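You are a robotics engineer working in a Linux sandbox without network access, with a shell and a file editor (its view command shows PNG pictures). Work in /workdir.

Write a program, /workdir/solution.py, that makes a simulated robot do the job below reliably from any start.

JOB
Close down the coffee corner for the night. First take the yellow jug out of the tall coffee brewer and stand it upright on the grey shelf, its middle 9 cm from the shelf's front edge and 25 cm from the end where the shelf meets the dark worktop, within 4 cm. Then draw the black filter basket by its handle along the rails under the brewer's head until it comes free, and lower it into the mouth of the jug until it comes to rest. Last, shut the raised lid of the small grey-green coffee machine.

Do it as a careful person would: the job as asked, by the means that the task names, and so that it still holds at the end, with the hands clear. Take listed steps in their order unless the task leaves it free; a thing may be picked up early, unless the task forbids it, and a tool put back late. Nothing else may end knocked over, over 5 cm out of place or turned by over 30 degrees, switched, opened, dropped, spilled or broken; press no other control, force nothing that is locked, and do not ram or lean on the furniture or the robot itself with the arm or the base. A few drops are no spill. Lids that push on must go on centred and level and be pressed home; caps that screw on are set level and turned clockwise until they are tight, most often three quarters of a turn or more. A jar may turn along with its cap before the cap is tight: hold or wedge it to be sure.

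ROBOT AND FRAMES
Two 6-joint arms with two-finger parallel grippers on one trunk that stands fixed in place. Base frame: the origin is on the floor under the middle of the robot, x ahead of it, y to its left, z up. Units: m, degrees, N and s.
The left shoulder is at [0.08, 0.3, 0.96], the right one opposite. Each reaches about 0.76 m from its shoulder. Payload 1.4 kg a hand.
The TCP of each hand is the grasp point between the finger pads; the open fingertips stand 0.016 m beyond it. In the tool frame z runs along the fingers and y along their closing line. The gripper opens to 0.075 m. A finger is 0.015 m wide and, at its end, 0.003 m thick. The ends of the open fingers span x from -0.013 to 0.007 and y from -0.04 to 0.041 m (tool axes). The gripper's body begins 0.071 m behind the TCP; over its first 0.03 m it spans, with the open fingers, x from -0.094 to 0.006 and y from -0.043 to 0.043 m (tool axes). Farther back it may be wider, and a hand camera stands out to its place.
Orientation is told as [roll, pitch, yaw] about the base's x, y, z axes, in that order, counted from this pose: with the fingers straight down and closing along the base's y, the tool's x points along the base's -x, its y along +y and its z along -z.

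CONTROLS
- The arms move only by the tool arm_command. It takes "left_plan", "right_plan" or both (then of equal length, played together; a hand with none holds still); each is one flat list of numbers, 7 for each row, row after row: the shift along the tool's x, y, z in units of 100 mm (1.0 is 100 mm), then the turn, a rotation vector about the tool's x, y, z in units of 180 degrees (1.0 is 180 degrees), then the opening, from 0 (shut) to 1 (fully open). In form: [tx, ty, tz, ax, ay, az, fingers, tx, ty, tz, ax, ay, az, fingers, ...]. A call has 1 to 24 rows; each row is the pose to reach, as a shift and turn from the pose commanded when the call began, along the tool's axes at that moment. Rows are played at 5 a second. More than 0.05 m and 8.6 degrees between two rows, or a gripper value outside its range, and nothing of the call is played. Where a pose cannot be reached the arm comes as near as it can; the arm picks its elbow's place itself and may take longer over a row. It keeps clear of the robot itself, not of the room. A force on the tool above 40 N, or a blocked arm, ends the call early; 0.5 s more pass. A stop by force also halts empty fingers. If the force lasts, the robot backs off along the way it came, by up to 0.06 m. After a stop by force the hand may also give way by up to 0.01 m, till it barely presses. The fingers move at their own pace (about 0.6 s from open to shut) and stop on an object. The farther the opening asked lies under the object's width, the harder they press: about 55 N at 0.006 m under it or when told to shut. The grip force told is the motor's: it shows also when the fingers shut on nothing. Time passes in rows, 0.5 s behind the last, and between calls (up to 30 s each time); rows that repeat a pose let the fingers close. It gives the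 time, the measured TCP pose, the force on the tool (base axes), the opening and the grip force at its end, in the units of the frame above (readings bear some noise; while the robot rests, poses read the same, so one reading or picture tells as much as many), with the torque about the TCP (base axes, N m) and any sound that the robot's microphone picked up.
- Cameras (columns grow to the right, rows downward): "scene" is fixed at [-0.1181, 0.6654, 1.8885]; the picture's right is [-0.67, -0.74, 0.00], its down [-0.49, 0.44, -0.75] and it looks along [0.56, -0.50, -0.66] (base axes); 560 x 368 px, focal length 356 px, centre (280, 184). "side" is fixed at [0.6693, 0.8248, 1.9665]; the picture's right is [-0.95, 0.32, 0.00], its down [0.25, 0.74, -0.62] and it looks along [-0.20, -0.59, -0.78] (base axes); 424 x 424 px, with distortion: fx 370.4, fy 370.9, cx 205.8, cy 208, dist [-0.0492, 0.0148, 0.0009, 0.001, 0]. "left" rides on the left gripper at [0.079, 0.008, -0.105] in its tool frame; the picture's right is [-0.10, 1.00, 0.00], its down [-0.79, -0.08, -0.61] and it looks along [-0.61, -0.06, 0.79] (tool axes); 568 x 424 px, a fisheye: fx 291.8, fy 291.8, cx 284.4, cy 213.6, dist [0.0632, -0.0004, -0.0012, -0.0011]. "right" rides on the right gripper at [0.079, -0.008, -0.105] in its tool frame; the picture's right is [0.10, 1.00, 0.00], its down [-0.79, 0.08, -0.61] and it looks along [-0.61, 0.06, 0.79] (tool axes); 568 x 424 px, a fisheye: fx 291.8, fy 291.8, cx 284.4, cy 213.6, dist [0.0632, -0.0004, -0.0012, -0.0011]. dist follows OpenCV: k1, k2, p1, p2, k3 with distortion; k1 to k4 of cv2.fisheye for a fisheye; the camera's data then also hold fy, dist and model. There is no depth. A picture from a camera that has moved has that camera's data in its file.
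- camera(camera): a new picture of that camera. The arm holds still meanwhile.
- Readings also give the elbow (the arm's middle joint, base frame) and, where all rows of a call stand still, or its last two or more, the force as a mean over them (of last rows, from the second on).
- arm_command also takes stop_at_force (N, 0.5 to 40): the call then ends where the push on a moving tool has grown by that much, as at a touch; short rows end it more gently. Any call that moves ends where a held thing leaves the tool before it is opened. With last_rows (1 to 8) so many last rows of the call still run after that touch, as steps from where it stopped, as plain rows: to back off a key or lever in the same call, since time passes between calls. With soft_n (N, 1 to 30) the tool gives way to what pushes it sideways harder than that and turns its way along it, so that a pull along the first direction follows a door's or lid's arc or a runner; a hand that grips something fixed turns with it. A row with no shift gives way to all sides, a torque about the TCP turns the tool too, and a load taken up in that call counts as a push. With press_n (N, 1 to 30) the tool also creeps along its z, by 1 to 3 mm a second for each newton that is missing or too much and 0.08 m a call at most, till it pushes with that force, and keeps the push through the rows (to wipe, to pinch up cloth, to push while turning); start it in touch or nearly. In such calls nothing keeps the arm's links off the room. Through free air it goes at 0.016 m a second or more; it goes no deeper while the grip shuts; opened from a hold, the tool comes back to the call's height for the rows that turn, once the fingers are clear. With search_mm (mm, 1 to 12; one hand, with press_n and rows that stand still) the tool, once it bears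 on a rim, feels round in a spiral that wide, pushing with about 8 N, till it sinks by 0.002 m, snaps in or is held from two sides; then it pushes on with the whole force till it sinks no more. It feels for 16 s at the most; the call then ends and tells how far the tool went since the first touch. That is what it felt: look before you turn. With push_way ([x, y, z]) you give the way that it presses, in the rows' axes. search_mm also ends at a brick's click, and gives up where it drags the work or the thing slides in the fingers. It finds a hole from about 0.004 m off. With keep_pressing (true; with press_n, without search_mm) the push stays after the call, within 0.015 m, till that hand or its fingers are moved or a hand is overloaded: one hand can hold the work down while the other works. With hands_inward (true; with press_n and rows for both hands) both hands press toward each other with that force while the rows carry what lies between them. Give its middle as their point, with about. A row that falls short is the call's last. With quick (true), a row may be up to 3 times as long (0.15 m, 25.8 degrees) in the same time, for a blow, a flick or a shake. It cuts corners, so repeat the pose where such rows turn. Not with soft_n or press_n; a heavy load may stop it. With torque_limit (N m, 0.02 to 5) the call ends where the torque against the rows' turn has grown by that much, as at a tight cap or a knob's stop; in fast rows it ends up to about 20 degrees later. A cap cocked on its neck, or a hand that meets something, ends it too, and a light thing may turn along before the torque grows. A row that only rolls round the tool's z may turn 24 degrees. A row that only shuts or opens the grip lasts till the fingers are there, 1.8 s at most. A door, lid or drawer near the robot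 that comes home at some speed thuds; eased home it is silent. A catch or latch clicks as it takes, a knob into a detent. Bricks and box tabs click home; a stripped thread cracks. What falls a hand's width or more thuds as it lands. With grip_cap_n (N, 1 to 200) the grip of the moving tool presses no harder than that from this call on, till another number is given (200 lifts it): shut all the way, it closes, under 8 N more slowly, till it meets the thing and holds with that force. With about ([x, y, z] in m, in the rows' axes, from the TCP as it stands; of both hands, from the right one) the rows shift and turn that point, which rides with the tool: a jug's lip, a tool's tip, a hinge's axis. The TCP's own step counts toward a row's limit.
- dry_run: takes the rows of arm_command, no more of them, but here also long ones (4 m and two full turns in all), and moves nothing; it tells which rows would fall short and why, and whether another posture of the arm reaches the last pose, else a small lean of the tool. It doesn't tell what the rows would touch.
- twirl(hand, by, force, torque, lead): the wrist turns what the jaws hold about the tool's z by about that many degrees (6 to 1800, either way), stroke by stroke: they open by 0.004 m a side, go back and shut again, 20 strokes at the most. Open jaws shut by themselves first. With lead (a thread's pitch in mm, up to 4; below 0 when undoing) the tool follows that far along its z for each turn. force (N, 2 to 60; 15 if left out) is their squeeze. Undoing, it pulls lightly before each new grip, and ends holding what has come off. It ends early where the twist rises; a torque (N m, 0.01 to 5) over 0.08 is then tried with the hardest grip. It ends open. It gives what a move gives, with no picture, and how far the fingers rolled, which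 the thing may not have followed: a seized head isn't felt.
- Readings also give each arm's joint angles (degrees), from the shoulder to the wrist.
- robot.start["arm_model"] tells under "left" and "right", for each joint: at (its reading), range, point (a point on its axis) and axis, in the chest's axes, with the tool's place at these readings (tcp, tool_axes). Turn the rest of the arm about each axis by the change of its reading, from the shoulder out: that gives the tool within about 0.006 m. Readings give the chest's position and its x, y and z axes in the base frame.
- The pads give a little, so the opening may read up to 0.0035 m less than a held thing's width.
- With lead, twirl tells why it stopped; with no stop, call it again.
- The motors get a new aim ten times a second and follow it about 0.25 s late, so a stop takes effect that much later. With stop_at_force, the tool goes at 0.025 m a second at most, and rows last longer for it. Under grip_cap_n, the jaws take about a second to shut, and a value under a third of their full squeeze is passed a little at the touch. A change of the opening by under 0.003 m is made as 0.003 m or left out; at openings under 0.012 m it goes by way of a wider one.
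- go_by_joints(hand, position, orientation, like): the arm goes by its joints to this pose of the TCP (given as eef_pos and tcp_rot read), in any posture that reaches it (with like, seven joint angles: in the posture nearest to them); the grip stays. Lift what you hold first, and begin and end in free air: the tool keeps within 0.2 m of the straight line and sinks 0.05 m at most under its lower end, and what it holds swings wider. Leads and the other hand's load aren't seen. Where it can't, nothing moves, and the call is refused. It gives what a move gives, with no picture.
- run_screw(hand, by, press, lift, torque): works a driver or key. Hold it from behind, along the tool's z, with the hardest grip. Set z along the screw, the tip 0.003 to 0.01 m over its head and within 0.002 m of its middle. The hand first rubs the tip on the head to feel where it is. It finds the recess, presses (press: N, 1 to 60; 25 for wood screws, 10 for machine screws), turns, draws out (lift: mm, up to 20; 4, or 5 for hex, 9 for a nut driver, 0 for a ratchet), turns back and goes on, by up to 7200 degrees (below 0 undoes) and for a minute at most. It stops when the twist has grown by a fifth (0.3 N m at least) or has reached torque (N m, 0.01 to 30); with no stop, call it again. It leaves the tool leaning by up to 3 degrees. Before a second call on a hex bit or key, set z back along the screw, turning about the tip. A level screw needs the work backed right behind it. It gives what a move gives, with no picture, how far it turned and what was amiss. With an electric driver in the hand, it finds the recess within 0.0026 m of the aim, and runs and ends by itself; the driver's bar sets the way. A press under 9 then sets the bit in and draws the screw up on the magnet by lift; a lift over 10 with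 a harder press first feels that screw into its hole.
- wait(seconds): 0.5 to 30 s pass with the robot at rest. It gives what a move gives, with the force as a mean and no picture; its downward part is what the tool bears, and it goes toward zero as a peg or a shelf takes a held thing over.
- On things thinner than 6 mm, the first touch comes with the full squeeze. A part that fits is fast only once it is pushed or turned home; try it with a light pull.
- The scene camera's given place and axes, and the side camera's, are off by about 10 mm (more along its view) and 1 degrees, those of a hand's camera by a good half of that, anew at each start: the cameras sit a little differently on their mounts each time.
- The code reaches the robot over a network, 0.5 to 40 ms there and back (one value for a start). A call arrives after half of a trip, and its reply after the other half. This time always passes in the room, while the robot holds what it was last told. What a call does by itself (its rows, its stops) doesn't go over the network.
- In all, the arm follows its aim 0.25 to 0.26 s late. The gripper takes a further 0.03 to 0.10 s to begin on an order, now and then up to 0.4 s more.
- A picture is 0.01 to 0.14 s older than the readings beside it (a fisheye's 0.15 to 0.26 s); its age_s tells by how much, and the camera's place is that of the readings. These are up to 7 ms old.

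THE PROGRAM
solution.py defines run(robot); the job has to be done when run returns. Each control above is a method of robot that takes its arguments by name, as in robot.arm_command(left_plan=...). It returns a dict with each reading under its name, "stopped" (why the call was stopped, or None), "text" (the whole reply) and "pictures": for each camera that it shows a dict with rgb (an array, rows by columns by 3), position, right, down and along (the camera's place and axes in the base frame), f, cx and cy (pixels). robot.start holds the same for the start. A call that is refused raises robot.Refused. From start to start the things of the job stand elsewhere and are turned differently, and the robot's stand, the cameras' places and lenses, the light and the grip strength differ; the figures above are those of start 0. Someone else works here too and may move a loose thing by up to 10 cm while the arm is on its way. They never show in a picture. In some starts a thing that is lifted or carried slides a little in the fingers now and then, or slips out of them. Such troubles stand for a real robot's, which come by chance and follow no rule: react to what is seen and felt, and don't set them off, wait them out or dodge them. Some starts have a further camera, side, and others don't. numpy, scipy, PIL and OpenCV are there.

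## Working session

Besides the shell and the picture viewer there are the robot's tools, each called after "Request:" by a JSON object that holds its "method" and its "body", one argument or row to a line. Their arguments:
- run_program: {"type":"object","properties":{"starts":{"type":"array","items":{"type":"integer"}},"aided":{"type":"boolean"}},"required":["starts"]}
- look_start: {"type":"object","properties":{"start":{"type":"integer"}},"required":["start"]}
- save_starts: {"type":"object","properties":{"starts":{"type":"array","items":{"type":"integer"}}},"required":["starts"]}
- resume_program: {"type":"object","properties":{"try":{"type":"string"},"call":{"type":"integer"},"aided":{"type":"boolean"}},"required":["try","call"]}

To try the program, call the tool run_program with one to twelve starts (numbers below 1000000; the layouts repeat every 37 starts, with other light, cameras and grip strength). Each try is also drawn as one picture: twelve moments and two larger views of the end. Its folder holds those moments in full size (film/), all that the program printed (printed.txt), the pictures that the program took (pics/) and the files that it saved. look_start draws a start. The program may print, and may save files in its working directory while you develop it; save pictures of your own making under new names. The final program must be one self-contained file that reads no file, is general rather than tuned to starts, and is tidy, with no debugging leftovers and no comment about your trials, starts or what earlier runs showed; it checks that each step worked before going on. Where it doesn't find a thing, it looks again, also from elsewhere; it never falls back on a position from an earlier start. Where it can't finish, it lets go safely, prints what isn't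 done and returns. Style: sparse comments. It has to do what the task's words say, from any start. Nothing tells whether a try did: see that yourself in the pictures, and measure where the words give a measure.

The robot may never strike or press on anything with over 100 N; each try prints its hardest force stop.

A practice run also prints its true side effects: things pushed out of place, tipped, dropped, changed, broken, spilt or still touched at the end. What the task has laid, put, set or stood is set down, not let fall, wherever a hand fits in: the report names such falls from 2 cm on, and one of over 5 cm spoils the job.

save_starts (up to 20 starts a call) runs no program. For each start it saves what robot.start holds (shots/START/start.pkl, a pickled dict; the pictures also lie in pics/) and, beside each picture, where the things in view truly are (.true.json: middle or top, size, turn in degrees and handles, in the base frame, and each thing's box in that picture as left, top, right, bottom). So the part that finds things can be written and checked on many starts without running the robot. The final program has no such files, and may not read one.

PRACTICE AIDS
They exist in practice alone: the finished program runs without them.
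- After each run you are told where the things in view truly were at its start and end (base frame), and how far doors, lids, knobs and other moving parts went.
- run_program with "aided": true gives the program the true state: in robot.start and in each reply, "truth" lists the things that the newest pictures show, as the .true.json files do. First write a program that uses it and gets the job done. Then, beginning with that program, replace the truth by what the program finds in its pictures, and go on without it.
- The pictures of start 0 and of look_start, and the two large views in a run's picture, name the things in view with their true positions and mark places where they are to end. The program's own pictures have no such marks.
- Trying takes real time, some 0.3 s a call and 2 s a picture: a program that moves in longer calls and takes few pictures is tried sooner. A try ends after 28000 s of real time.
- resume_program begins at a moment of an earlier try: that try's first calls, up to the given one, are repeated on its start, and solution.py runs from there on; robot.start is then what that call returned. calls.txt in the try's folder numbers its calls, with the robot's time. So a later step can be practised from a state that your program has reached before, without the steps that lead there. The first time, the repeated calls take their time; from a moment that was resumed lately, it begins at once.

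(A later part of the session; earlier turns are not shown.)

```bash
cd /workdir; cat src/a_geo.py src/d_plan.py
```

```text
"""Closes down the coffee corner: jug onto the shelf, filter basket into the jug, pad machine's lid shut.

Room coordinates have the base's axes and start at the shelf's top front corner next to the dark worktop.
"""
import contextlib
import copy
import itertools
from collections import namedtuple

import cv2
import numpy as np
from scipy.sparse.csgraph import dijkstra
from scipy.spatial import KDTree
from scipy.spatial.transform import Rotation

X, Y, Z = np.eye(3)
DOWN = np.diag([-1.0, 1, -1])

SHELF_HEIGHT = 0.9
WALL_Y, BREWER_Y, MACHINE_Y = -0.961, -0.805, -0.588
PLATE_Z = 0.028
JUG_R, JUG_WALL, JUG_H = 0.0665, 0.004, 0.19
LOOP_R, LOOP_LOW, LOOP_HIGH, BAR_R = 0.109, 0.045, 0.165, 0.0075
JUG_GOAL = np.array([0.09, -0.25, 0])
BASKET_HOME = np.array([0.126, BREWER_Y, 0.401])
HANDLE_BOX = (-0.148, -0.0105, -0.008), (-0.062, 0.0105, 0.008)
EARS_BOX = (-0.058, -0.0865, 0.007), (0.058, 0.0865, 0.013)
HINGE, TAB_EDGE = np.array([0.225, MACHINE_Y, 0.285]), np.array([-0.162, 0, 0.017])
LID_BOX = (-0.1417, -0.0671, 0), (0.0163, 0.0671, 0.0181)
UPPER_ARM, FOREARM, WRIST_LINK, HAND_LENGTH, HAND_OFFSET = 0.264, 0.2523, 0.0739, 0.1665, 0.0438
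FULL_OPENING = 0.075

Load = namedtuple('Load', 'names frame balls middle weight')
Grip = namedtuple('Grip', 'part way opening width merit')


class Setback(Exception):
    """A step has not worked; it may be tried again."""


def norm(v):
    return np.linalg.norm(v, axis=-1)


def unit(v):
    return v / (norm(v)[..., None] + 1e-12)


def dot(a, b):
    return np.sum(a * b, -1)


def wrap(degrees):
    return (degrees + 180) % 360 - 180


def rot(axis, degrees):
    return Rotation.from_rotvec(np.radians(degrees) * axis).as_matrix()


def heading(degrees):
    return rot(Z, degrees)[:, 0]


def bearing(v):
    return np.degrees(np.arctan2(v[..., 1], v[..., 0]))


def pose(p=(0, 0, 0), R=np.eye(3)):
    T = np.eye(4)
    T[:3, :3], T[:3, 3] = R, p
    return T


def tool(p, azimuth, dip, roll=0):
    return pose(p, rot(Z, azimuth) @ rot(Y, dip - 90) @ DOWN @ rot(Z, roll))


def shifted(T, v):
    return pose(v) @ T


def backed(T, distance):
    return T @ pose(-distance * Z)


def carry(T, points):
    return points @ T[:3, :3].T + T[:3, 3]


def inverse(T):
    return np.linalg.inv(T)


def gap(A, B):
    turn = Rotation.from_matrix(A[:3, :3].T @ B[:3, :3]).magnitude()
    return norm(A[:3, 3] - B[:3, 3]), np.degrees(turn)


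def nearest(poses, T):
    return np.argmin([np.dot(gap(T, other), (1, 0.002)) for other in poses])


def tilt(T):
    return np.degrees(np.arccos(np.clip(T[2, 2], -1, 1)))


def between(way, step=0.02, turn=5):
    """The poses along straight lines through the given ones, the first left out."""
    poses = []
    for A, B in zip(way, way[1:]):
        distance, angle = gap(A, B)
        count = max(1, int(np.ceil(max(distance / step, angle / turn))))
        share = np.arange(1, count + 1)[:, None] / count
        spin = Rotation.from_matrix(A[:3, :3].T @ B[:3, :3]).as_rotvec()
        T = np.tile(np.eye(4), (count, 1, 1))
        T[:, :3, :3] = A[:3, :3] @ Rotation.from_rotvec(share * spin).as_matrix()
        T[:, :3, 3] = A[:3, 3] + share * (B[:3, 3] - A[:3, 3])
        poses.append(T)
    return np.concatenate(poses)


def posture(base, T):
    """For many tool poses: the room left to the arm's limits (mm or degrees) and where its joints lie."""
    p, x, z = T[:, :3, 3], T[:, :3, 0], T[:, :3, 2]
    wrist = p - HAND_OFFSET * x - HAND_LENGTH * z
    out = unit((wrist - base) * [1, 1, 0])
    across = np.cross(Z, out)
    link = unit(z - dot(z, across)[:, None] * across)
    knuckle = wrist - WRIST_LINK * link
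    shoulder = base + 0.02 * out
    far, high = dot(knuckle - shoulder, out), knuckle[:, 2] - base[2]
    stretch = np.hypot(far, high)
    bend = np.arccos(np.clip((stretch ** 2 - UPPER_ARM ** 2 - FOREARM ** 2) / (2 * UPPER_ARM * FOREARM), -1, 1))
    rise = np.arctan2(high, far) + np.arctan2(FOREARM * np.sin(bend), UPPER_ARM + FOREARM * np.cos(bend))
    under = np.cross(across, link)
    pitch = wrap(np.degrees(rise - bend - np.arctan2(link[:, 2], dot(link, out))) - 13.8)
    yaw = np.degrees(np.arcsin(np.clip(dot(z, across), -1, 1)))
    roll = np.degrees(np.arctan2(dot(x, np.cross(z, under)), dot(x, under)))
    room = np.min([(UPPER_ARM + FOREARM - stretch) * 1000, 178 - np.degrees(rise), 161 - np.degrees(bend),
                   88 - abs(pitch), 88 - abs(yaw), 118 - abs(roll), (dot(wrist - base, out) - 0.035) * 500], 0)
    elbow = shoulder + UPPER_ARM * (np.cos(rise)[:, None] * out + np.sin(rise)[:, None] * Z)
    return room, dict(shoulder=shoulder, elbow=elbow, knuckle=knuckle, wrist=wrist, link=link, across=across, up=-under)


def braced(base, T, load):
    """The poses to command so that the arm sags to the given ones under a load."""
    j, raised = posture(base, T)[1], T.copy()
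    weight_at = (T @ load.frame @ [*load.middle, 1])[:, :3]
    joints = [(T[:, :3, 2], 'wrist', 10), (j['up'], 'wrist', 10), (j['across'], 'knuckle', 40),
              (j['across'], 'elbow', 80), (j['across'], 'shoulder', 80)]
    for axis, name, stiffness in joints:
        torque = dot(axis, np.cross(weight_at - j[name], load.weight * Z))
        spin = Rotation.from_rotvec(axis * torque[:, None] / stiffness)
        raised[:, :3, :3] = spin.as_matrix() @ raised[:, :3, :3]
        raised[:, :3, 3] = j[name] + spin.apply(raised[:, :3, 3] - j[name])
    return raised


def beads(a, b, count, radius):
    return np.c_[np.linspace(a, b, count), np.full(count, radius)]


def finger_balls(opening):
    parts = []
    for sign in (1, -1):
        def at(x, y, z):
            return x, sign * (opening / 2 + y), z
        parts += [beads(at(0.005, 0.001, 0.015), at(0.005, 0.001, -0.05), 9, 0.0015),
                  beads(at(-0.008, 0.001, 0.015), at(-0.046, 0.001, -0.042), 7, 0.0015),
                  beads(at(0.005, 0.005, -0.015), at(0.005, 0.02, -0.052), 5, 0.002)]
    return np.concatenate(parts)


def palm_balls(opening):
    parts = [beads((-0.044, 0, -0.095), (-0.044, 0, -0.17), 4, 0.031),
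             beads((-0.082, 0, -0.08), (-0.082, 0, -0.088), 2, 0.014),
             beads((0.02, 0, -0.11), (0.06, 0, -0.11), 3, 0.008),
             beads((0.088, -0.006, -0.11), (0.088, 0.006, -0.11), 2, 0.02)]
    for y, z in [(0, -0.067), (0.02, -0.067), (0.037, -0.067), (opening / 2 + 0.016, -0.058)]:
        parts += [beads((0, sign * y, z), (-0.088, sign * y, z), 6, 0.007) for sign in {1, -1 if y else 1}]
    return np.concatenate(parts)


def placed(T, balls):
    centres = np.einsum('nij,mj->nmi', T[:, :3, :3], balls[:, :3]) + T[:, None, :3, 3]
    return np.concatenate([centres, np.broadcast_to(balls[:, 3:], centres.shape[:2] + (1,))], -1)


def arm_balls(j):
    links = ('shoulder', 'elbow', 5, 0.045), ('elbow', 'knuckle', 8, 0.04), ('knuckle', 'wrist', 3, 0.034)
    balls = [(j[a] + k / count * (j[b] - j[a]), radius) for a, b, count, radius in links for k in range(count)]
    balls.append((j['wrist'] + 0.062 * j['up'], 0.036))
    for angle in np.arange(10) * np.pi / 5:
        out = np.cos(angle) * j['link'] + np.sin(angle) * j['across']
        balls.append((j['wrist'] + 0.089 * j['up'] + 0.028 * out, 0.008))
    return np.stack([np.c_[centre, np.full(len(centre), radius)] for centre, radius in balls], 1)


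def basket_load(grip):
    parts = [beads((-0.053, y, 0.008), (0.053, y, 0.008), 4, 0.007) for y in (-0.082, 0.082)]
    for angle in range(0, 360, 30):
        parts.append(beads(0.022 * heading(angle) - 0.063 * Z, 0.057 * heading(angle) + 0.007 * Z, 3, 0.008))
    return Load(('basket',), inverse(grip), np.concatenate(parts), (-0.02, 0, -0.02), 2.2)


def jug_load(grip, basket=None):
    parts = [beads((LOOP_R, 0, LOOP_LOW), (LOOP_R, 0, LOOP_HIGH), 5, BAR_R)]
    for angle in range(0, 360, 20):
        side = (JUG_R - 0.008) * heading(angle)
        parts.append(beads(side + 0.008 * Z, side + (JUG_H - 0.008) * Z, 4, 0.008))
    if basket is None:
        return Load(('jug',), inverse(grip), np.concatenate(parts), (0.005, 0, 0.08), 3.1)
    parts.append(placed(basket[None], np.r_[basket_load(grip).balls, beads(-0.14 * X, -0.07 * X, 4, 0.012)])[0])
    return Load(('jug', 'basket'), inverse(grip), np.concatenate(parts), (0, 0, 0.12), 5.3)


def to_box(P, lo, hi):
    return np.sqrt(sum((P[..., k] - np.clip(P[..., k], lo[k], hi[k])) ** 2 for k in range(3)))


def to_drum(P, x, y, z0, z1, r0, r1):
    height = np.clip(P[..., 2], z0, z1)
    side = np.hypot(P[..., 0] - x, P[..., 1] - y) - r0 - (r1 - r0) * (height - z0) / (z1 - z0)
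    return np.hypot(np.maximum(side, 0), P[..., 2] - height)


def to_jug_wall(P):
    side = np.hypot(P[..., 0], P[..., 1]) - JUG_R + JUG_WALL / 2
    return np.hypot(side, P[..., 2] - np.clip(P[..., 2], 0, JUG_H)) - JUG_WALL / 2


def to_jug_loop(P):
    bars = [to_box(P, (JUG_R, 0, z), (LOOP_R, 0, z)) for z in (LOOP_LOW, LOOP_HIGH)]
    return np.min(bars + [to_box(P, (LOOP_R, 0, LOOP_LOW), (LOOP_R, 0, LOOP_HIGH))], 0) - BAR_R


def to_jug(P):
    return np.minimum(to_jug_wall(P), to_jug_loop(P))


def to_basket(P):
    return np.min([to_drum(P, 0, 0, -0.071, 0.015, 0.03, 0.065), to_box(P, *HANDLE_BOX), to_box(P, *EARS_BOX)], 0)


def to_lid(P):
    return np.minimum(to_box(P, *LID_BOX), to_box(P, (-0.16, -0.02, -0.015), (-0.14, 0.02, 0.012)))


def centred(y, x0, x1, half, z0, z1):
    return (x0, y - half, z0), (x1, y + half, z1)


FLOORS = [((0, WALL_Y, -0.9), (0.41, 0, 0)), ((-0.21, 0, -0.9), (0.41, 1, 0)),
          centred(BREWER_Y, 0.027, 0.38, 0.098, 0, PLATE_Z)]
WALL_AND_PLUG = [((0.008, -1.5, -0.9), (1, WALL_Y, 1.5)), ((0.012, WALL_Y, 0.05), (0.12, -0.95, 0.14)),
                 ((0.048, WALL_Y, 0.01), (0.092, -0.925, 0.125))]
BREWER = [centred(BREWER_Y, 0.22, 0.38, 0.099, 0, 0.45), centred(BREWER_Y, 0.027, 0.38, 0.101, 0.43, 0.56),
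          *(centred(BREWER_Y + rail, 0.049, 0.22, 0.015, 0.4, 0.43) for rail in (0.085, -0.085)),
          centred(BREWER_Y - 0.062, 0.018, 0.03, 0.012, 0.48, 0.504)]
MACHINE = [centred(MACHINE_Y, 0.08, 0.35, 0.069, 0.165, 0.268), centred(MACHINE_Y, 0.071, 0.08, 0.012, 0.188, 0.212),
           centred(MACHINE_Y, 0.19, 0.35, 0.069, 0, 0.27), centred(MACHINE_Y, 0.067, 0.35, 0.075, 0, 0.022),
           centred(MACHINE_Y, 0.1, 0.17, 0.025, 0.14, 0.17)]
AIRPOT, AIRPOT_HANDLE = (0.275, -0.407, 0, 0.41, 0.076, 0.076), (0.173, -0.461, 0.08, 0.27, 0.015, 0.015)
KITCHEN_ROLL = 0.325, -0.27, 0, 0.255, 0.053, 0.053


def to_floors(P):
    return np.min([to_box(P, *box) for box in FLOORS], 0)


def to_furniture(P):
    distance, near = np.full(P.shape[:-1], 0.1), P[..., 0] > -0.09
    Q = np.asfortranarray(P[near])
    distance[near] = np.min([to_box(Q, *box) for box in WALL_AND_PLUG + BREWER + MACHINE]
                            + [to_drum(Q, *drum) for drum in (AIRPOT, AIRPOT_HANDLE, KITCHEN_ROLL)], 0)
    return distance


def lid_pose(angle):
    return pose(HINGE, rot(Y, angle))


def in_rails(basket):
    return pose((min(basket[0, 3], BASKET_HOME[0]), *BASKET_HOME[1:]))


def clearance(balls, distance, frame=np.eye(4)):
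    return (distance(carry(inverse(frame), balls[..., :3])) - balls[..., 3]).min(-1)


from c_hand import *

TURNS = np.arange(-150, 151, 10)


def loop_grips(deep):
    """Grips on the upright bar of the jug's handle, in the jug's frame: deep ones, or with the fingertips only."""
    asides = range(-110, 111, 10) if deep else [sign * aside for aside in range(90, 121, 4) for sign in (1, -1)]
    for aside, dip, height in itertools.product(asides, (0, 10, 20), (0.125, 0.09)):
        T = tool((LOOP_R, 0, height), 180 + aside, dip) @ pose((0.006 if deep else -0.006) * Z)
        way, opening = [backed(T, 0.08), T], 0.05 if abs(aside) < 50 else 0.038 if deep else 0.03
        poses = between(way, 0.01)
        room = clearance(placed(poses, np.r_[palm_balls(opening), finger_balls(opening)]), to_jug).min()
        if room > (0.002 if deep else -0.002):
            merit = min(room, 0.008) + 0.1 * height - 0.0001 * dip - 0.005 * (not deep)
            yield Grip('loop', way, opening, (0.011, 0.019), merit)


def rim_grips():
    """Slanting pinches on the jug's wall, good enough to turn it where it stands. The steeper, the firmer."""
    merits = {15: -0.02, 20: 0, 25: 0.005, 35: 0.01}
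    for angle, side, dip in itertools.product(range(0, 360, 10), (1, -1), merits):
        s, c = np.sin(np.radians(dip)), np.cos(np.radians(dip))
        depth, azimuth = 0.05 * s, angle - 90 * side
        tip, rear = 0.016 * c + 0.008 * s, 0.016 * c - 0.006 * s - depth * c / s
        radius = (JUG_R + np.sqrt((JUG_R - JUG_WALL) ** 2 - (tip - rear) ** 2 / 4)) / 2
        height = JUG_H - depth + 0.016 * s + 0.006 * c
        T = tool(radius * heading(angle) - (tip + rear) / 2 * heading(azimuth) + height * Z, azimuth, dip)
        if clearance(placed(T[None], finger_balls(0.036)), to_jug_loop)[0] > 0.015:
            way = [shifted(backed(T, 0.09), 0.01 * Z), shifted(backed(T, 0.03), 0.007 * Z), T]
            yield Grip('rim', way, 0.036, (0.003, 0.02), merits[dip])


def basket_grips(depth):
    """Grips on the basket's handle, in the basket's frame: from both sides, or from above and below."""
    poses = [(tool((depth - 0.119, 0, -0.002), 0, dip), 0.002 - 0.0001 * abs(dip - 5)) for dip in range(-20, 21, 5)]
    poses += [(tool((depth - 0.123, 0, 0), aside, 0, roll), -0.00002 * abs(aside))
              for aside in range(-60, 61, 10) for roll in (90, -90)]
    return [Grip('handle', [backed(T, 0.055), T], 0.048, (0.01, 0.028), merit) for T, merit in poses]


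def strung(*corners, step=0.03):
    return between([pose(p) for p in corners], step)[:, :3, 3]


class Planner:
    """What is known of the room, and ways for the hands through it."""

    def __init__(self, hands):
        self.hands, self.lid, self.basket, self.jug = hands, 60, pose(BASKET_HOME), None

    def other(self, hand):
        return self.hands[self.hands[0] is hand]

    def home(self, hand):
        return hand.near_base(bearing(JUG_GOAL - hand.base) + 25 if hand.side > 0 else -35)

    def leeway(self, hand, poses, opening, load=None, touching=()):
        """For each tool pose, the room to the arm's limits and the gap to the nearest obstacle."""
        room = hand.room_left(poses, load)
        gaps, usable = np.full(len(poses), -1.0), room > 0
        if not usable.any():
            return room, gaps
        own = np.concatenate(hand.balls(poses[usable], opening), 1)
        held = own[:, :0] if load is None else placed(poses[usable] @ load.frame, load.balls)
        balls = np.concatenate([own, held], 1)
        found = [clearance(own, to_floors), clearance(balls, to_furniture)]
        things = ('lid', to_lid, lid_pose(self.lid)), ('basket', to_basket, self.basket), ('jug', to_jug, self.jug)
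        for name, distance, frame in things:
            if frame is not None and name not in (*touching, *(load.names if load else ())):
                found.append(clearance(balls, distance, frame))
        other = self.other(hand)
        centres = other.balls(self.home(other)[None], 0.04)[1][0, :, :3]
        found.append(clearance(balls, lambda P: KDTree(centres).query(P, distance_upper_bound=0.15)[0] - 0.045))
        gaps[usable] = np.min(found, 0)
        return room, gaps

    def route(self, hand, goal):
        """A way for an empty hand: straight if that is free, else the shortest through a web of free poses."""
        start, opening = hand.T, max(hand.opening, hand.grip)
        room, gaps = self.leeway(hand, np.array([start, goal]), opening)
        ends = np.array([start[:3, 3], goal[:3, 3]])

        def free(A, B):
            poses = between([A, B], 0.015, 6)
            away = norm(poses[:, None, :3, 3] - ends)
            has_room, has_gap = self.leeway(hand, poses, opening)
            needed = np.minimum((gaps - 0.004 + 0.1 * away).min(1), 0.025)
            return has_room.min() > min(4, room.min() - 1) and np.all(has_gap > needed)

        if free(start, goal):
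            return [goal]
        random = np.random.default_rng(0)
        line = np.concatenate([between([start, goal], 0.01)] + [[start, goal]] * 4)
        vias = [pose(T[:3, 3] + scale * random.normal(0, 0.08, 3),
                     rot(unit(random.normal(size=3)), scale * 25) @ T[:3, :3])
                for T, scale in zip(random.choice(line, 1500), random.uniform(0.15, 1.5, 1500))]
        vias = np.array([hand.near_base(azimuth) for azimuth in range(-80, 81, 10)] + vias)
        has_room, has_gap = self.leeway(hand, vias, opening)
        nodes = np.concatenate([[start, goal], vias[(has_room > 10) & (has_gap > 0.03)][:250]])
        features = np.c_[nodes[:, :3, 3], 0.12 * nodes[:, :3, :3].reshape(-1, 9)]
        lengths, checked = norm(features[:, None] - features) ** 2 + 0.015, set()
        for _ in range(300):
            came, path = dijkstra(lengths, indices=1, return_predecessors=True)[1], [0]
            while path[-1] > 1 or len(path) == 1:
                path.append(came[path[-1]])
            if path[-1] < 0:
                break
            for a, b in set(zip(path, path[1:])) - checked:
                if free(nodes[a], nodes[b]):
                    checked.add((a, b))
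                else:
                    lengths[a, b] = lengths[b, a] = np.inf
            if checked.issuperset(zip(path, path[1:])):
                return list(nodes[path[1:]])
        raise Setback(f'the {hand.name} hand has no free way')

    def usable_grips(self, name, grips, least, count):
        """For each hand, the best grips that it can take where the thing is now, as (score, hand, grip)."""
        choices = []
        for hand in self.hands:
            found = []
            for grip in grips:
                ends = getattr(self, name) @ np.array(grip.way)
                if hand.room_left(ends).min() > 8:
                    room, gaps = self.leeway(hand, between([ends[0], *ends], 0.02), grip.opening, touching=(name,))
                    if room.min() > 8 and gaps.min() > least:
                        found.append((min(gaps.min(), 0.02) + 0.0003 * min(room.min(), 25) + grip.merit, hand, grip))
            choices += sorted(found, key=lambda choice: -choice[0])[:count]
        return choices

    def strain(self, hand, poses, opening, load=None, touching=()):
        room, gaps = self.leeway(hand, poses, opening, load, touching)
        strain = np.maximum(1 - gaps / 0.025, 0) ** 2 + np.maximum(1 - room / 25, 0) ** 2
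        return np.where((room > 5) & (gaps > 0.002), strain, np.inf)

    def steer(self, hand, grip, load, yaw, places, final_cost):
        """Takes a held thing upright through the places, turning it as the arm needs; gives the cost and its poses."""
        def turned(spots):
            frames = np.tile(np.array([pose(R=rot(Z, yaw + turn)) for turn in TURNS]), (len(spots), 1, 1))
            frames[:, :3, 3] = np.repeat(spots, len(TURNS), 0)
            return frames

        retreats = turned(places[-1:]) @ grip.way[0]
        ending = final_cost(yaw + TURNS) + self.strain(hand, retreats, grip.opening, touching=load.names)
        if np.isinf(ending.min()):
            return np.inf, None
        spots, index = np.unique(places, axis=0, return_inverse=True)
        strains = self.strain(hand, turned(spots) @ inverse(load.frame), 0.02, load).reshape(len(spots), -1)
        total, came = np.where(TURNS == 0, 0, np.inf), []
        for costs in (strains / np.bincount(index.ravel())[:, None] ** 0.5)[index.ravel()]:
            options = np.array([np.r_[np.inf, total[:-1]] + 0.02, total, np.r_[total[1:], np.inf] + 0.02])
            total = options.min(0) + costs
            came.append(options.argmin(0) - 1)
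        total = total + ending
        if np.isinf(total.min()):
            return np.inf, None
        ks = [total.argmin()]
        for steps in came[::-1]:
            ks.append(ks[-1] + steps[ks[-1]])
        turns = np.convolve(np.pad(TURNS[ks[::-1]], 1, 'edge'), np.ones(3) / 3, 'valid')[1:]
        return total.min(), [pose(place, rot(Z, yaw + turn)) for place, turn in zip(places, turns)]

    def best_carry(self, name, choices, make_load, places, final_cost=np.zeros_like):
        """Of the (score, hand, grip) choices, the one with the cheapest carry: hand, grip and the thing's poses."""
        best, yaw = (np.inf, None, None, None), bearing(getattr(self, name)[:3, 0])
        for score, hand, grip in choices:
            cost, frames = self.steer(hand, grip, make_load(grip.way[-1]), yaw, places, final_cost)
            if cost - 200 * score < best[0]:
                best = cost - 200 * score, hand, grip, frames
        return best[1:]
```

```bash
cd /workdir; cat src/e_job.py; cat dev/t14.py dev/t15.py dev/mk.sh dev/final.py
```

```text
from d_plan import *

STANDING = [0.007, 0.007, 0.001, 0.004, 0.004, 0.1]
DRAWN = BASKET_HOME - 0.15 * X
HOVER = 0.115
LID_DOWN, LID_FORCES = 6, (12, 20, 28, 34, 40, 46)


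def persist(step, tries):
    for left in reversed(range(tries)):
        try:
            return step()
        except Setback as trouble:
            if not left:
                raise
            print(f'Trying again, as {trouble}.')


class Job(Planner):
    def __init__(self, robot):
        cameras = [Camera(picture) for name, picture in robot.start['pictures'].items() if name in ('scene', 'side')]
        fits = [find_corner(camera, np.array([0.43, 0.56, SHELF_HEIGHT]), 0.3) for camera in cameras]
        _, origin = max(fits, key=lambda fit: fit[0])
        origin[2] = SHELF_HEIGHT
        super().__init__([Hand(robot, name, origin) for name in ('left', 'right')])
        self.busy, self.doubted, self.lodged, self.seated, self.latched = None, None, None, False, False

    def room(self):
        basket = self.busy.held if self.busy and self.busy.load and self.basket is None else self.basket
        basket_in = basket is not None and norm(basket[:3, 3] - BASKET_HOME) < 0.006
        return corner_shape(self.lid, basket_in).behind(self.jug, None if basket_in else basket)

    def see(self, hand):
        return hand.align(hand.look(), self.room())[1]

    def get_bearings(self):
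        for hand in self.hands:
            if hand.T[2, 3] < 0.1:
                back = shifted(hand.T, min(hand.base[0] + 0.22 - hand.T[0, 3], 0) * X)
                hand.move(back, shifted(back, (-0.015, 0, 0.07)), step=0.025, rest=0)
            for aside in (0, 15, -15):
                hand.move(hand.near_base(bearing((0.15, -0.62, 0) - hand.base) + aside), step=0.03, turn=7)
                match, view = hand.align(hand.look(), self.room(), (0.02, 0.03))
                if match > 0.48:
                    break
            else:
                raise Setback('the coffee corner is not to be seen')
            _, self.lid = fit_lid(view, self.lid)
            hand.move(self.home(hand), step=0.035, turn=8, rest=0)

    def go(self, hand, goal):
        """Takes an empty hand to a pose in free air, once the other is out of the way."""
        if self.busy and self.busy.load:
            raise Setback(f'the {self.busy.load.names[0]} cannot be put down safely')
        if self.busy not in (None, hand):
            self.park()
        self.busy = hand
        hand.move(*self.route(hand, goal), step=0.03, turn=7)

    def park(self):
        if self.busy:
            self.go(self.busy, self.home(self.busy))
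            self.busy = None

    def grasp(self, hand, frame, grip):
        for T in frame @ np.array(grip.way):
            hand.move(T, step=0.012)
            hand.settle(T)
        hand.set_grip(0)
        if not hand.holds(grip):
            raise Setback(f'the fingers missed the {grip.part}')

    def let_go(self, hand, grip):
        hand.load = None
        hand.set_grip(grip.opening)
        way = between(hand.T @ inverse(grip.way[-1]) @ np.array(grip.way[::-1]), 0.012)
        way = way[np.cumprod(hand.room_left(way) > 1) > 0]
        if len(way):
            hand.move(*way, step=0.016)

    def bear(self, hand, frames, step=0.016, turn=4, within=None):
        """Takes what is held through these poses of its own."""
        if hand.opening < 0.003:
            raise Setback(f'the {hand.load.names[0]} has slipped out')
        way = [hand.holding_at(frame) for frame in frames]
        hand.move(*way, step=step, turn=turn)
        if within:
            hand.settle(way[-1], within)
        return way[-1]

    def set_down(self, hand, frame):
        """Lowers what is held till the hand no longer sags under it; gives its pose."""
        T, load = hand.holding_at(frame), hand.load
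        hand.move(T, step=0.005, rest=0)
        hand.load = None
        try:
            for _ in range(4):
                hand.move(T, step=0.004, turn=1)
                sag = T[2, 3] - hand.T[2, 3]
                if sag < 0.006:
                    hand.confirm(T)
                    return hand.T @ load.frame
                T = shifted(T, -sag * Z)
        finally:
            hand.load = load
        raise Setback(f'the {load.names[0]} finds no support')

    def note_jug(self, foot, yaw):
        self.jug = pose((*foot[:2], ground(foot)), rot(Z, yaw))
        if self.lodged is not None:
            self.basket = self.jug @ self.lodged

    def vantages(self, place):
        hands = sorted(self.hands, key=lambda hand: norm(hand.base - place))
        for azimuth, distance in ((20, 0.2), (-20, 0.2), (None, None), (-40, 0.24), (40, 0.24)):
            if azimuth is None:
                choices = [(hands[1], hands[1].near_base(bearing(place - hands[1].base)))]
            else:
                spot = place * [1, 1, 0] - distance * heading(azimuth)
                choices = [(hand, tool(spot + (0.1 + 0.004 * dip) * Z, azimuth, dip))
                           for hand in hands for dip in (42, 35, 28)]
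            for hand, T in choices:
                if self.strain(hand, T[None], FULL_OPENING)[0] < 0.4:
                    yield hand, T
                    break

    def match_jug(self, view, jug, loop=True):
        basket = None if self.lodged is None else shifted(self.basket, (jug - self.jug)[:3, 3])
        return fit_jug(view, jug, STANDING, loop, basket=basket)

    def sight_jug(self, view, around):
        """The match, and the place where a picture shows the foot of the standing jug."""
        fits = [self.match_jug(view, pose(spot_jug(view, around, 0.2)), loop=False)]
        if self.jug is not None:
            fits.append(self.match_jug(view, self.jug))
        match, jug = max(fits, key=lambda fit: fit[0])
        return match, jug[:3, 3]

    def weigh_sightings(self, sightings):
        """Notes the jug's pose; gives the number of pictures that agree with it and whether they show its handle."""
        def votes(foot):
            return sum(loop_votes(view, foot, corner_shape(self.lid, False)) for view, _ in sightings)

        foot = cross_bearings(sightings[-2:])
        fits = [(view, *self.match_jug(view, pose(foot, rot(Z, loop_bearing(votes(foot)))))) for view, _ in sightings]
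        sightings = [(view, jug[:3, 3]) for view, match, jug in fits
                     if match > 0.48 and norm(jug[:3, 3] - foot) < 0.025]
        if not sightings:
            return 0, False
        foot = cross_bearings(sightings)
        self.note_jug(foot, loop_bearing(votes(foot)))
        return len(sightings), votes(foot).max() > 3

    def sight_basket(self, view):
        """Whether the picture shows the basket resting in the jug's mouth."""
        match, basket = fit_basket(view, self.basket, [0.004, 0.004, 0.004, 0.05, 0.05, 0.08], jug=self.jug)
        return match > 0.38 and gap(basket, self.basket)[0] < 0.018 and tilt(basket) < 15

    def survey(self):
        """Finds the standing jug from two sides, and from more while its handle or the basket in it is hidden."""
        places = [np.array([0.12, BREWER_Y, 0]), JUG_GOAL]
        if self.jug is not None:
            places.sort(key=lambda place: norm(place - self.jug[:3, 3]))
        self.seated = False
        for place in places:
            sightings, agreeing = [], 0
            for hand, T in self.vantages(place):
                hand.grip = FULL_OPENING
                self.go(hand, T)
                view = self.see(hand)
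                match, foot = self.sight_jug(view, place)
                if match < 0.3:
                    continue
                sightings.append((view, foot))
                agreeing, shows_handle = self.weigh_sightings(sightings)
                if agreeing and self.lodged is not None:
                    self.seated = self.seated or self.sight_basket(view)
                if agreeing > 1 and shows_handle and (self.seated or self.lodged is None):
                    break
            if agreeing:
                return
        raise Setback('the jug is not to be found standing')

    def refit_jug(self, view):
        """A last look before the grip. A poor view is passed over once a new survey has found the jug unmoved."""
        match, jug = self.match_jug(view, self.jug)
        distance, angle = gap(jug, self.jug)
        if match > 0.42 and distance < 0.02 and angle < 20:
            self.note_jug(jug[:3, 3], bearing(jug[:3, 0]))
        elif self.doubted is None or gap(self.doubted, self.jug)[0] > 0.006:
            self.doubted = self.jug
            raise Setback('the jug does not seem to be where it was')

    def feel_jug(self, hand, grip):
        """Learns from a picture how far the jug has slid in the hand. A bigger slide has to fit clearly better."""
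        if not hand.holds(grip):
            raise Setback('the jug has slipped out')
        view, pinch, best = hand.look(), grip.way[-1], 0.38
        jug = hand.T @ inverse(pinch)
        basket = None if self.lodged is None else jug @ self.lodged
        for slide, pivot in ((0.006, 0), (0.014, 0.06), (0.02, 0.2)):
            spread = np.r_[0.004, 0.004, slide, 0.05 + pivot * (0.25 + abs(pinch[:3, 1]))]
            match, fitted = fit_jug(view, jug, spread, grip.part == 'loop', pinch[:3, 3], basket)
            if match > best + 0.04:
                best, hand.load = match, hand.load._replace(frame=inverse(hand.T) @ fitted)

    def jug_load(self, grip):
        return jug_load(grip, self.lodged)

    def plan_jug(self):
        """A carry to the goal if a hand can make it; else a turn of the jug that brings its handle to the front."""
        foot, deep = self.jug[:3, 3], list(loop_grips(True))
        corners = [foot + 0.015 * Z, JUG_GOAL + 0.04 * Z, JUG_GOAL + 0.015 * Z]
        if foot[1] < MACHINE_Y:
            in_front = -0.04, 0.3 * foot[1] + 0.7 * (BREWER_Y + 0.03), 0.075
            corners[1:1] = in_front, (-0.04, -0.5, 0.095), (0.04, -0.35, 0.085)
        choices = self.usable_grips('jug', deep, 0.012, 5)
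        hand, grip, frames = self.best_carry('jug', choices, self.jug_load, strung(*corners))
        if hand:
            aim = JUG_GOAL - 0.013 * frames[-1][:3, 0] - frames[-1][:3, 3]
            return hand, grip, frames[:-1] + [shifted(frames[-1], aim * [1, 1, 0])]
        spots = [(0.045, BREWER_Y + 0.005, 0), (0.07, BREWER_Y + 0.005, 0)] if foot[1] < MACHINE_Y else [JUG_GOAL] * 2
        out, rest = np.array(spots) + (foot[2] + 0.007) * Z
        places = np.r_[strung(foot + 0.007 * Z, out, step=0.02), [out] * 9, [rest] * 2]
        choices = self.usable_grips('jug', [*deep, *loop_grips(False), *rim_grips()], 0.004, 20)
        hand, grip, frames = self.best_carry('jug', choices, self.jug_load, places,
                                             lambda yaw: 0.1 * np.maximum(abs(wrap(yaw - 150)) - 15, 0))
        if hand:
            return hand, grip, frames
        raise Setback('no hand can get at the jug')

    def carry_jug(self, hand, grip, way):
        """In short legs with a look before each, as the jug may slide in the fingers."""
        for leg in np.array_split(way, len(way) // 6 + 1):
            self.feel_jug(hand, grip)
            hand.confirm(self.bear(hand, leg))
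        self.feel_jug(hand, grip)
        self.note_jug(way[-1][:3, 3], bearing(way[-1][:3, 0]))
        self.set_down(hand, self.jug)

    def deliver_jug(self, hand, grip, frames):
        """After a snag the jug goes on higher up; after a second one, back to where it stood."""
        way = frames[1:]
        for direction in (1, -1, None):
            try:
                return self.carry_jug(hand, grip, way)
            except Setback:
                if direction is None or not hand.holds(grip):
                    raise
            way = frames[max(nearest(frames, hand.held) - 2, 0)::direction]
            way = [frame if ground(frame[:3, 3]) else shifted(frame, 0.06 * Z) for frame in way] + way[-1:]

    def move_jug(self):
        hand, grip, frames = self.plan_jug()
        hand.grip = grip.opening
        self.go(hand, self.jug @ grip.way[0])
        self.refit_jug(self.see(hand))
        frames.insert(0, shifted(self.jug, (frames[0][2, 3] - self.jug[2, 3]) * Z))
        try:
            self.grasp(hand, self.jug, grip)
            hand.load = self.jug_load(inverse(self.jug) @ hand.T)
            self.feel_jug(hand, grip)
            self.bear(hand, frames[:1], 0.005, 1, within=0.006)
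            self.deliver_jug(hand, grip, frames)
        except Setback:
            if hand.load:
                self.note_jug(hand.held[:3, 3], bearing(hand.held[:3, 0]))
                if hand.holds(grip):
                    if self.jug[0, 3] < 0.035:
                        raise
                    self.set_down(hand, self.jug)
            self.let_go(hand, grip)
            raise
        self.let_go(hand, grip)

    def jug_error(self):
        """How far the jug's middle, taken between its axis and its handle, is from the goal."""
        return norm(carry(self.jug, 0.013 * X) - JUG_GOAL)

    def plan_basket(self):
        low, mouth = DRAWN - 0.04 * Z, carry(self.jug, JUG_H * Z)

        def can_draw(hand, grip):
            poses = between([pose(p) @ grip.way[-1] for p in (self.basket[:3, 3], DRAWN, low)], 0.01)
            return np.isfinite(self.strain(hand, poses, 0.02, touching=('basket',))).all()

        places = strung(low, (-0.04, -0.65, 0.33), (-0.02, -0.45, 0.32), mouth + HOVER * Z)
        descent = strung(mouth + HOVER * Z, mouth + 0.012 * Z)
        for depth in (0, 0.01, 0.02):
            choices = self.usable_grips('basket', basket_grips(depth), 0.004, 40)
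            choices = [choice for choice in choices if can_draw(*choice[1:])]
            hand, grip, frames = self.best_carry('basket', choices, basket_load, np.r_[places, descent])
            if hand:
                return hand, grip, [pose(low)] + frames[:len(places)], frames[-1][:3, :3]
        raise Setback('no hand can carry the basket')

    def find_basket(self, hand, grip):
        """Looks how far the basket sits in its rails, and brings the hand in front of its handle."""
        start = self.basket @ grip.way[0]
        afar = hand.near_base(bearing(BASKET_HOME - hand.base)) @ pose(R=rot(Y, -20))
        for T in (start, afar, shifted(start, -0.04 * Z)):
            self.go(hand, T)
            match, basket = fit_basket(self.see(hand), self.basket, [0.02, 0.002, 0.002, 0.01, 0.01, 0.01], free=False)
            if match > 0.4 and basket[0, 3] < BASKET_HOME[0] + 0.015:
                break
        else:
            raise Setback('the basket is not to be seen in its rails')
        self.basket = in_rails(basket)
        if T is not start:
            self.go(hand, self.basket @ grip.way[0])
            self.see(hand)

    def feel_basket(self, hand, grip, view):
        """Learns from a picture how the basket sits in the hand."""
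        if not hand.holds(grip):
            raise Setback('the basket has slipped out')
        pinch = inverse(hand.load.frame)
        spread = np.r_[0.005, 0.002, 0.002, 0.03 + 0.08 * abs(pinch[:3, 1])]
        match, basket = fit_basket(view, hand.held, spread, about=pinch[:3, 3], jug=self.jug)
        if match > 0.42:
            hand.load = hand.load._replace(frame=inverse(hand.T) @ basket)

    def draw_basket(self, hand, grip):
        self.grasp(hand, self.basket, grip)
        hand.load = basket_load(inverse(self.basket) @ hand.T)
        try:
            self.bear(hand, [pose(DRAWN)], 0.008)
            self.feel_basket(hand, grip, hand.look())
        finally:
            self.basket = in_rails(hand.held)
        self.bear(hand, [pose(DRAWN)], 0.008, within=0.005)
        self.basket = None

    def carry_basket(self, hand, grip, frames):
        """Halts short of the jug, as a basket that has drooped in the fingers would brush its rim."""
        way = frames[nearest(frames, hand.held):]
        hand.confirm(self.bear(hand, way[:-5] or way[:1]))
        self.feel_basket(hand, grip, hand.look())
        hand.confirm(self.bear(hand, way[-5:]))

    def watch_jug(self, hand):
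        """The idle hand looks whether the jug still stands where it did."""
        sightings = []
        for aside in (25, 45):
            hand.move(hand.near_base(bearing(JUG_GOAL - hand.base) + aside * hand.side), step=0.03, turn=7)
            view = self.see(hand)
            match, foot = self.sight_jug(view, self.jug[:3, 3])
            if match > 0.45:
                sightings.append((view, foot))
                if norm(foot - self.jug[:3, 3]) < 0.015:
                    break
        else:
            if sightings:
                self.note_jug(cross_bearings(sightings), bearing(self.jug[:3, 0]))
        hand.move(self.home(hand), step=0.035, turn=8, rest=0)
        if not sightings:
            raise Setback('the jug is not to be seen on the shelf')

    def over_jug(self, height, turn):
        return pose(carry(self.jug, (JUG_H + height) * Z) - 0.004 * turn[:, 0], turn)

    def lower_basket(self, hand, grip, turn):
        self.bear(hand, [self.over_jug(HOVER, turn)])
        self.watch_jug(self.other(hand))
        self.feel_basket(hand, grip, self.see(hand))
        self.bear(hand, [self.over_jug(HOVER - 0.02, turn)], within=0.006)
        self.bear(hand, [self.over_jug(0.055, turn)], 0.008)
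        view = hand.look()
        self.feel_basket(hand, grip, view)
        spread = [0.008, 0.008, 0.004, 0.01, 0.01, 0.001]
        match, jug = fit_jug(view, self.jug, spread, about=JUG_H * Z, basket=hand.held)
        if match > 0.45:
            self.note_jug(carry(jug, JUG_H * Z), bearing(self.jug[:3, 0]))
        self.bear(hand, [self.over_jug(0.04, turn)], 0.008, within=0.004)
        basket = self.set_down(hand, self.over_jug(-0.006, turn))
        if gap(basket, self.over_jug(0.003, turn))[0] > 0.022:
            raise Setback('the basket does not sink into the jug')

    def enter_rails(self, hand, grip):
        """Feels for the slots with the basket's ears, which must go in and then bear it."""
        self.feel_basket(hand, grip, self.see(hand))
        entered = pose(DRAWN + 0.04 * X)
        for lift in (0.007, 0.01, 0.004, 0.013, 0.007):
            self.bear(hand, [pose(DRAWN + lift * Z)], 0.008, within=0.003)
            self.bear(hand, [shifted(entered, lift * Z), shifted(entered, -0.02 * Z)], 0.002)
            if gap(hand.held, entered)[0] < 0.009:
                return
            self.bear(hand, [pose(DRAWN - 0.02 * Z)], 0.008)
        raise Setback('the basket does not go back into its rails')

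    def return_basket(self, hand, grip, frames):
        """The basket cannot stand by itself, so it goes back the way it came."""
        if self.basket is None:
            back = frames[nearest(frames, hand.held)::-1]
            self.bear(hand, [shifted(hand.held, (back[0][2, 3] - hand.held[2, 3]) * Z), *back])
            self.enter_rails(hand, grip)
        self.bear(hand, [in_rails(hand.held), pose(BASKET_HOME - 0.008 * X)], 0.006)
        self.basket = in_rails(hand.held)

    def release_basket(self, hand, grip, turn):
        if self.basket is None:
            self.basket = self.over_jug(0, turn)
            self.lodged = inverse(self.jug) @ self.basket
        self.let_go(hand, grip)

    def move_basket(self):
        hand, grip, frames, turn = self.plan_basket()
        hand.grip = grip.opening
        self.find_basket(hand, grip)
        try:
            self.draw_basket(hand, grip)
            self.bear(hand, frames[:1], 0.008)
            persist(lambda: self.carry_basket(hand, grip, frames), 2)
            persist(lambda: self.lower_basket(hand, grip, turn), 3)
        except Setback:
            if hand.load and hand.holds(grip):
                self.return_basket(hand, grip, frames)
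            self.release_basket(hand, grip, turn)
            raise
        self.release_basket(hand, grip, turn)

    def place_jug_and_basket(self):
        """Looks how things stand and takes the step that is due, till the jug is on its place with the basket in it."""
        for _ in range(7):
            self.survey()
            if self.jug_error() > (0.018 if self.lodged is None else 0.024):
                self.move_jug()
            elif self.lodged is None:
                self.move_basket()
            elif self.seated:
                return
            else:
                raise Setback('the basket is not to be seen in the jug')
        raise Setback('the jug does not get to its place')

    def lid_way(self, hand, azimuth):
        """Narrow fingers over the lid's tab and down its arc. They point up a little, more where the reach is short."""
        way = []
        for angle, lift in [(self.lid, 0.014)] + [(angle, -0.003) for angle in np.linspace(self.lid, 0, 9)]:
            edge = carry(lid_pose(angle), TAB_EDGE) + lift * Z
            overlap = pose((-0.007, 0, 0.02 - angle / 3000))
            poses = np.array([tool(edge, azimuth, dip) @ overlap for dip in range(-6, -36, -1)])
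            way.append(poses[np.argmax(hand.room_left(poses) > 7)])
        return np.array([shifted(way[0], -0.08 * heading(azimuth))] + way)

    def find_lid(self, hand, azimuth):
        """Looks how far the lid is raised, and brings the hand in front of its tab. A lid that is down hardly shows."""
        start, toward = self.lid_way(hand, azimuth)[0], bearing(HINGE - hand.base)
        for T in (start, hand.near_base(toward), hand.near_base(toward + 15 * hand.side)):
            self.go(hand, T)
            shows, self.lid = fit_lid(self.see(hand), self.lid)
            if shows or self.lid <= LID_DOWN:
                break
        else:
            raise Setback('the lid is not to be seen')
        if T is not start:
            self.go(hand, self.lid_way(hand, azimuth)[0])
            self.see(hand)

    def press(self, hand, T, force):
        """Winds the soft arm up against what lies under the fingers and eases off again, all in one call."""
        shares = np.r_[np.linspace(0.1, 1, 10), 1, 1, np.linspace(0.9, 0, 10), 0]
        pushes = [Load((), np.eye(4), None, (0, 0, -0.02), -force * share) for share in shares]
        try:
            hand.play(np.concatenate([hand.commands(T[None], push) for push in pushes]))
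        except Setback:
            hand.move(T, step=0.01)

    def shut_lid(self):
        options = []
        for hand, azimuth in itertools.product(self.hands, range(-40, 41, 5)):
            way = self.lid_way(hand, azimuth)
            if self.leeway(hand, way, 0.014, touching=('lid',))[1].min() > 0.022:
                options.append((way[2, 2, 2] + 0.002 * abs(azimuth), hand, azimuth))
        if not options:
            raise Setback('no hand reaches the lid')
        _, hand, azimuth = min(options, key=lambda option: option[0])
        hand.grip = 0.014
        self.find_lid(hand, azimuth)
        way, hand.clicked = self.lid_way(hand, azimuth), False
        try:
            hand.move(*way[:2], step=0.012)
            hand.move(*way[2:], step=0.007, turn=2)
            for force in LID_FORCES:
                if not hand.clicked:
                    self.press(hand, way[-1], force)
        finally:
            hand.move(shifted(hand.T, 0.02 * Z), shifted(hand.T, 0.03 * Z - 0.11 * heading(azimuth)), step=0.015)
        self.lid = 0
        _, self.lid = fit_lid(self.see(hand), 0)
        self.latched = self.lid <= LID_DOWN and hand.clicked
        if not self.latched:
            raise Setback('the lid has not latched')

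    def undone(self):
        steps = {'standing the jug on its place': self.jug is not None and self.jug_error() < 0.027,
                 'lowering the basket into the jug': self.seated, 'shutting the lid': self.latched}
        return [step for step, done in steps.items() if not done]


def run(robot):
    job = Job(robot)
    try:
        persist(job.get_bearings, 2)
        persist(job.place_jug_and_basket, 8)
        persist(job.shut_lid, 3)
    except Setback as trouble:
        print(f'Giving up, as {trouble}. Not done: {"; ".join(job.undone())}.')
    try:
        persist(job.park, 2)
    except Setback as trouble:
        print(f'The hands are not drawn back, as {trouble}.')
from st2 import *
from e_job import *
from multiprocessing import Pool
from collections import Counter
OF=np.load('offs.npy')
def mk(o,rng,k=1.2):
    P=Job.__new__(Job);Planner.__init__(P,[fake('left',o),fake('right',o)]);P.busy=P.lodged=None
    for h in P.hands:
        r=k*OF[rng.integers(len(OF))];h.shift=r[:3]/1000;h.turn=Rotation.from_rotvec(r[3:],degrees=True).as_matrix()
    return P
def one(a):
    dx,dy=a;o=np.array([.44+dx,.67+dy,.9]);rng=np.random.default_rng(1);C=Counter();t0=time.time();lid=0
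    for i in range(N):
        P=mk(o,rng);yaw=rng.uniform(60,300)
        P.note_jug(JUG_GOAL-.013*heading(yaw)+np.r_[np.clip(rng.normal(0,.007,2),-.013,.013),0],yaw)
        try:
            h,g,fr,t=P.plan_basket();T=g.way[-1];C['%s %d/%d/%d x%d'%(h.name[0],round(bearing(T[:3,2])),round(-np.degrees(np.arcsin(T[2,2]))),round(T[2,1]),round(-1000*T[0,3]))]+=1
        except Setback: C['FAIL']+=1
        P.basket=P.jug@pose(JUG_H*Z,rot(Z,30))
        lid+=not any(P.leeway(h,P.lid_way(h,az),.014,touching=('lid',))[1].min()>.022 for az in (0,-15,15,-30,30) for h in P.hands)
    return f'{dx:5} {dy:5} FAIL {C["FAIL"]}/{N} lid {lid} t {(time.time()-t0)/N:.1f} '+str(C.most_common(7))
if __name__=='__main__':
    N=int(sys.argv[1])
    stands=[(0,0),(0,-.05),(0,-.1),(0,-.15),(-.05,-.15),(0,-.2)]
    print('\n'.join(Pool(2).map(one,stands,1)))
from t14 import *
def show(P,depth,n=5):
    self=P;low, mouth = DRAWN - 0.04 * Z, carry(self.jug, JUG_H * Z);rows=[]
    places = strung(low, (-0.04, -0.65, 0.33), (-0.02, -0.45, 0.32), mouth + HOVER * Z)
    descent = strung(mouth + HOVER * Z, mouth + 0.012 * Z);pl=np.r_[places,descent]
    for sc,h,g in self.usable_grips('basket', basket_grips(depth), 0.004, 40):
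        poses = between([pose(p) @ g.way[-1] for p in (self.basket[:3, 3], DRAWN, low)], 0.01)
        r,gp=P.leeway(h,poses,.02,touching=('basket',));L=basket_load(g.way[-1])
        c,fr=P.steer(h,g,L,0,pl,np.zeros_like);s=''
        if fr: r2,g2=P.leeway(h,np.array(fr)@g.way[-1],.02,L);s='carry room %.0f@%d gap %.0f@%d'%(r2.min(),r2.argmin(),1000*g2.min(),g2.argmin())
        T=g.way[-1];rows.append((c-200*sc if r.min()>5 and fr else 99-r.min(),'  d%.2f %s az %3.0f dip %3.0f roll %2.0f'%(depth,h.name[0],bearing(T[:3,2]),-np.degrees(np.arcsin(T[2,2])),T[2,1])+' draw room %.0f@%d/%d gap %.0f sc %.1f cost %.1f '%(r.min(),r.argmin(),len(r),1000*gp.min(),200*sc,c)+s))
    for hn in 'lr':
        for c,t in [x for x in sorted(rows) if x[1][8]==hn][:n]: print(t)
rng=np.random.default_rng(1)
for i in range(2):
    P=mk(np.array([.44,.62,.9]),rng);P.note_jug(JUG_GOAL-.013*heading(150),150);print('dy -.05');show(P,0,3)
rng=np.random.default_rng(1);k=0
for i in range(50):
    P=mk(np.array([.39,.52,.9]),rng);yaw=rng.uniform(60,300)
    P.note_jug(JUG_GOAL-.013*heading(yaw)+np.r_[np.clip(rng.normal(0,.007,2),-.013,.013),0],yaw)
    try: P.plan_basket()
    except Setback:
        print('FAIL',offs(P.hands[1]) if 0 else (P.hands[1].shift,Rotation.from_matrix(P.hands[1].turn).as_rotvec(degrees=True)))
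        for d in (0.01,.02): show(P,d,2)
        k+=1
        if k==4: break
#!/bin/bash
cd /workdir
cat src/a_geo.py src/b_see.py src/c_hand.py src/d_plan.py src/e_job.py dev/dbg.py "$@" dev/hook.py | grep -v '^from [a-e]_[a-z]* import' > solution.py
python -c "import ast;ast.parse(open('solution.py').read())"
import re,sys
src=sys.argv[1] if len(sys.argv)>1 else '/workdir/src';out=sys.argv[2] if len(sys.argv)>2 else '/workdir/solution.py'
parts=[]
for f,title in (('a_geo',None),('b_see','Seeing'),('c_hand','Moving'),('d_plan','Planning'),('e_job','The job')):
    s=re.sub(r'^from [a-e]_[a-z]* import \*\n','',open(f'{src}/{f}.py').read(),flags=re.M).strip('\n')
    parts.append(s if title is None else f'# {title}\n\n'+s)
open(out,'w').write('\n\n\n'.join(parts)+'\n')
```

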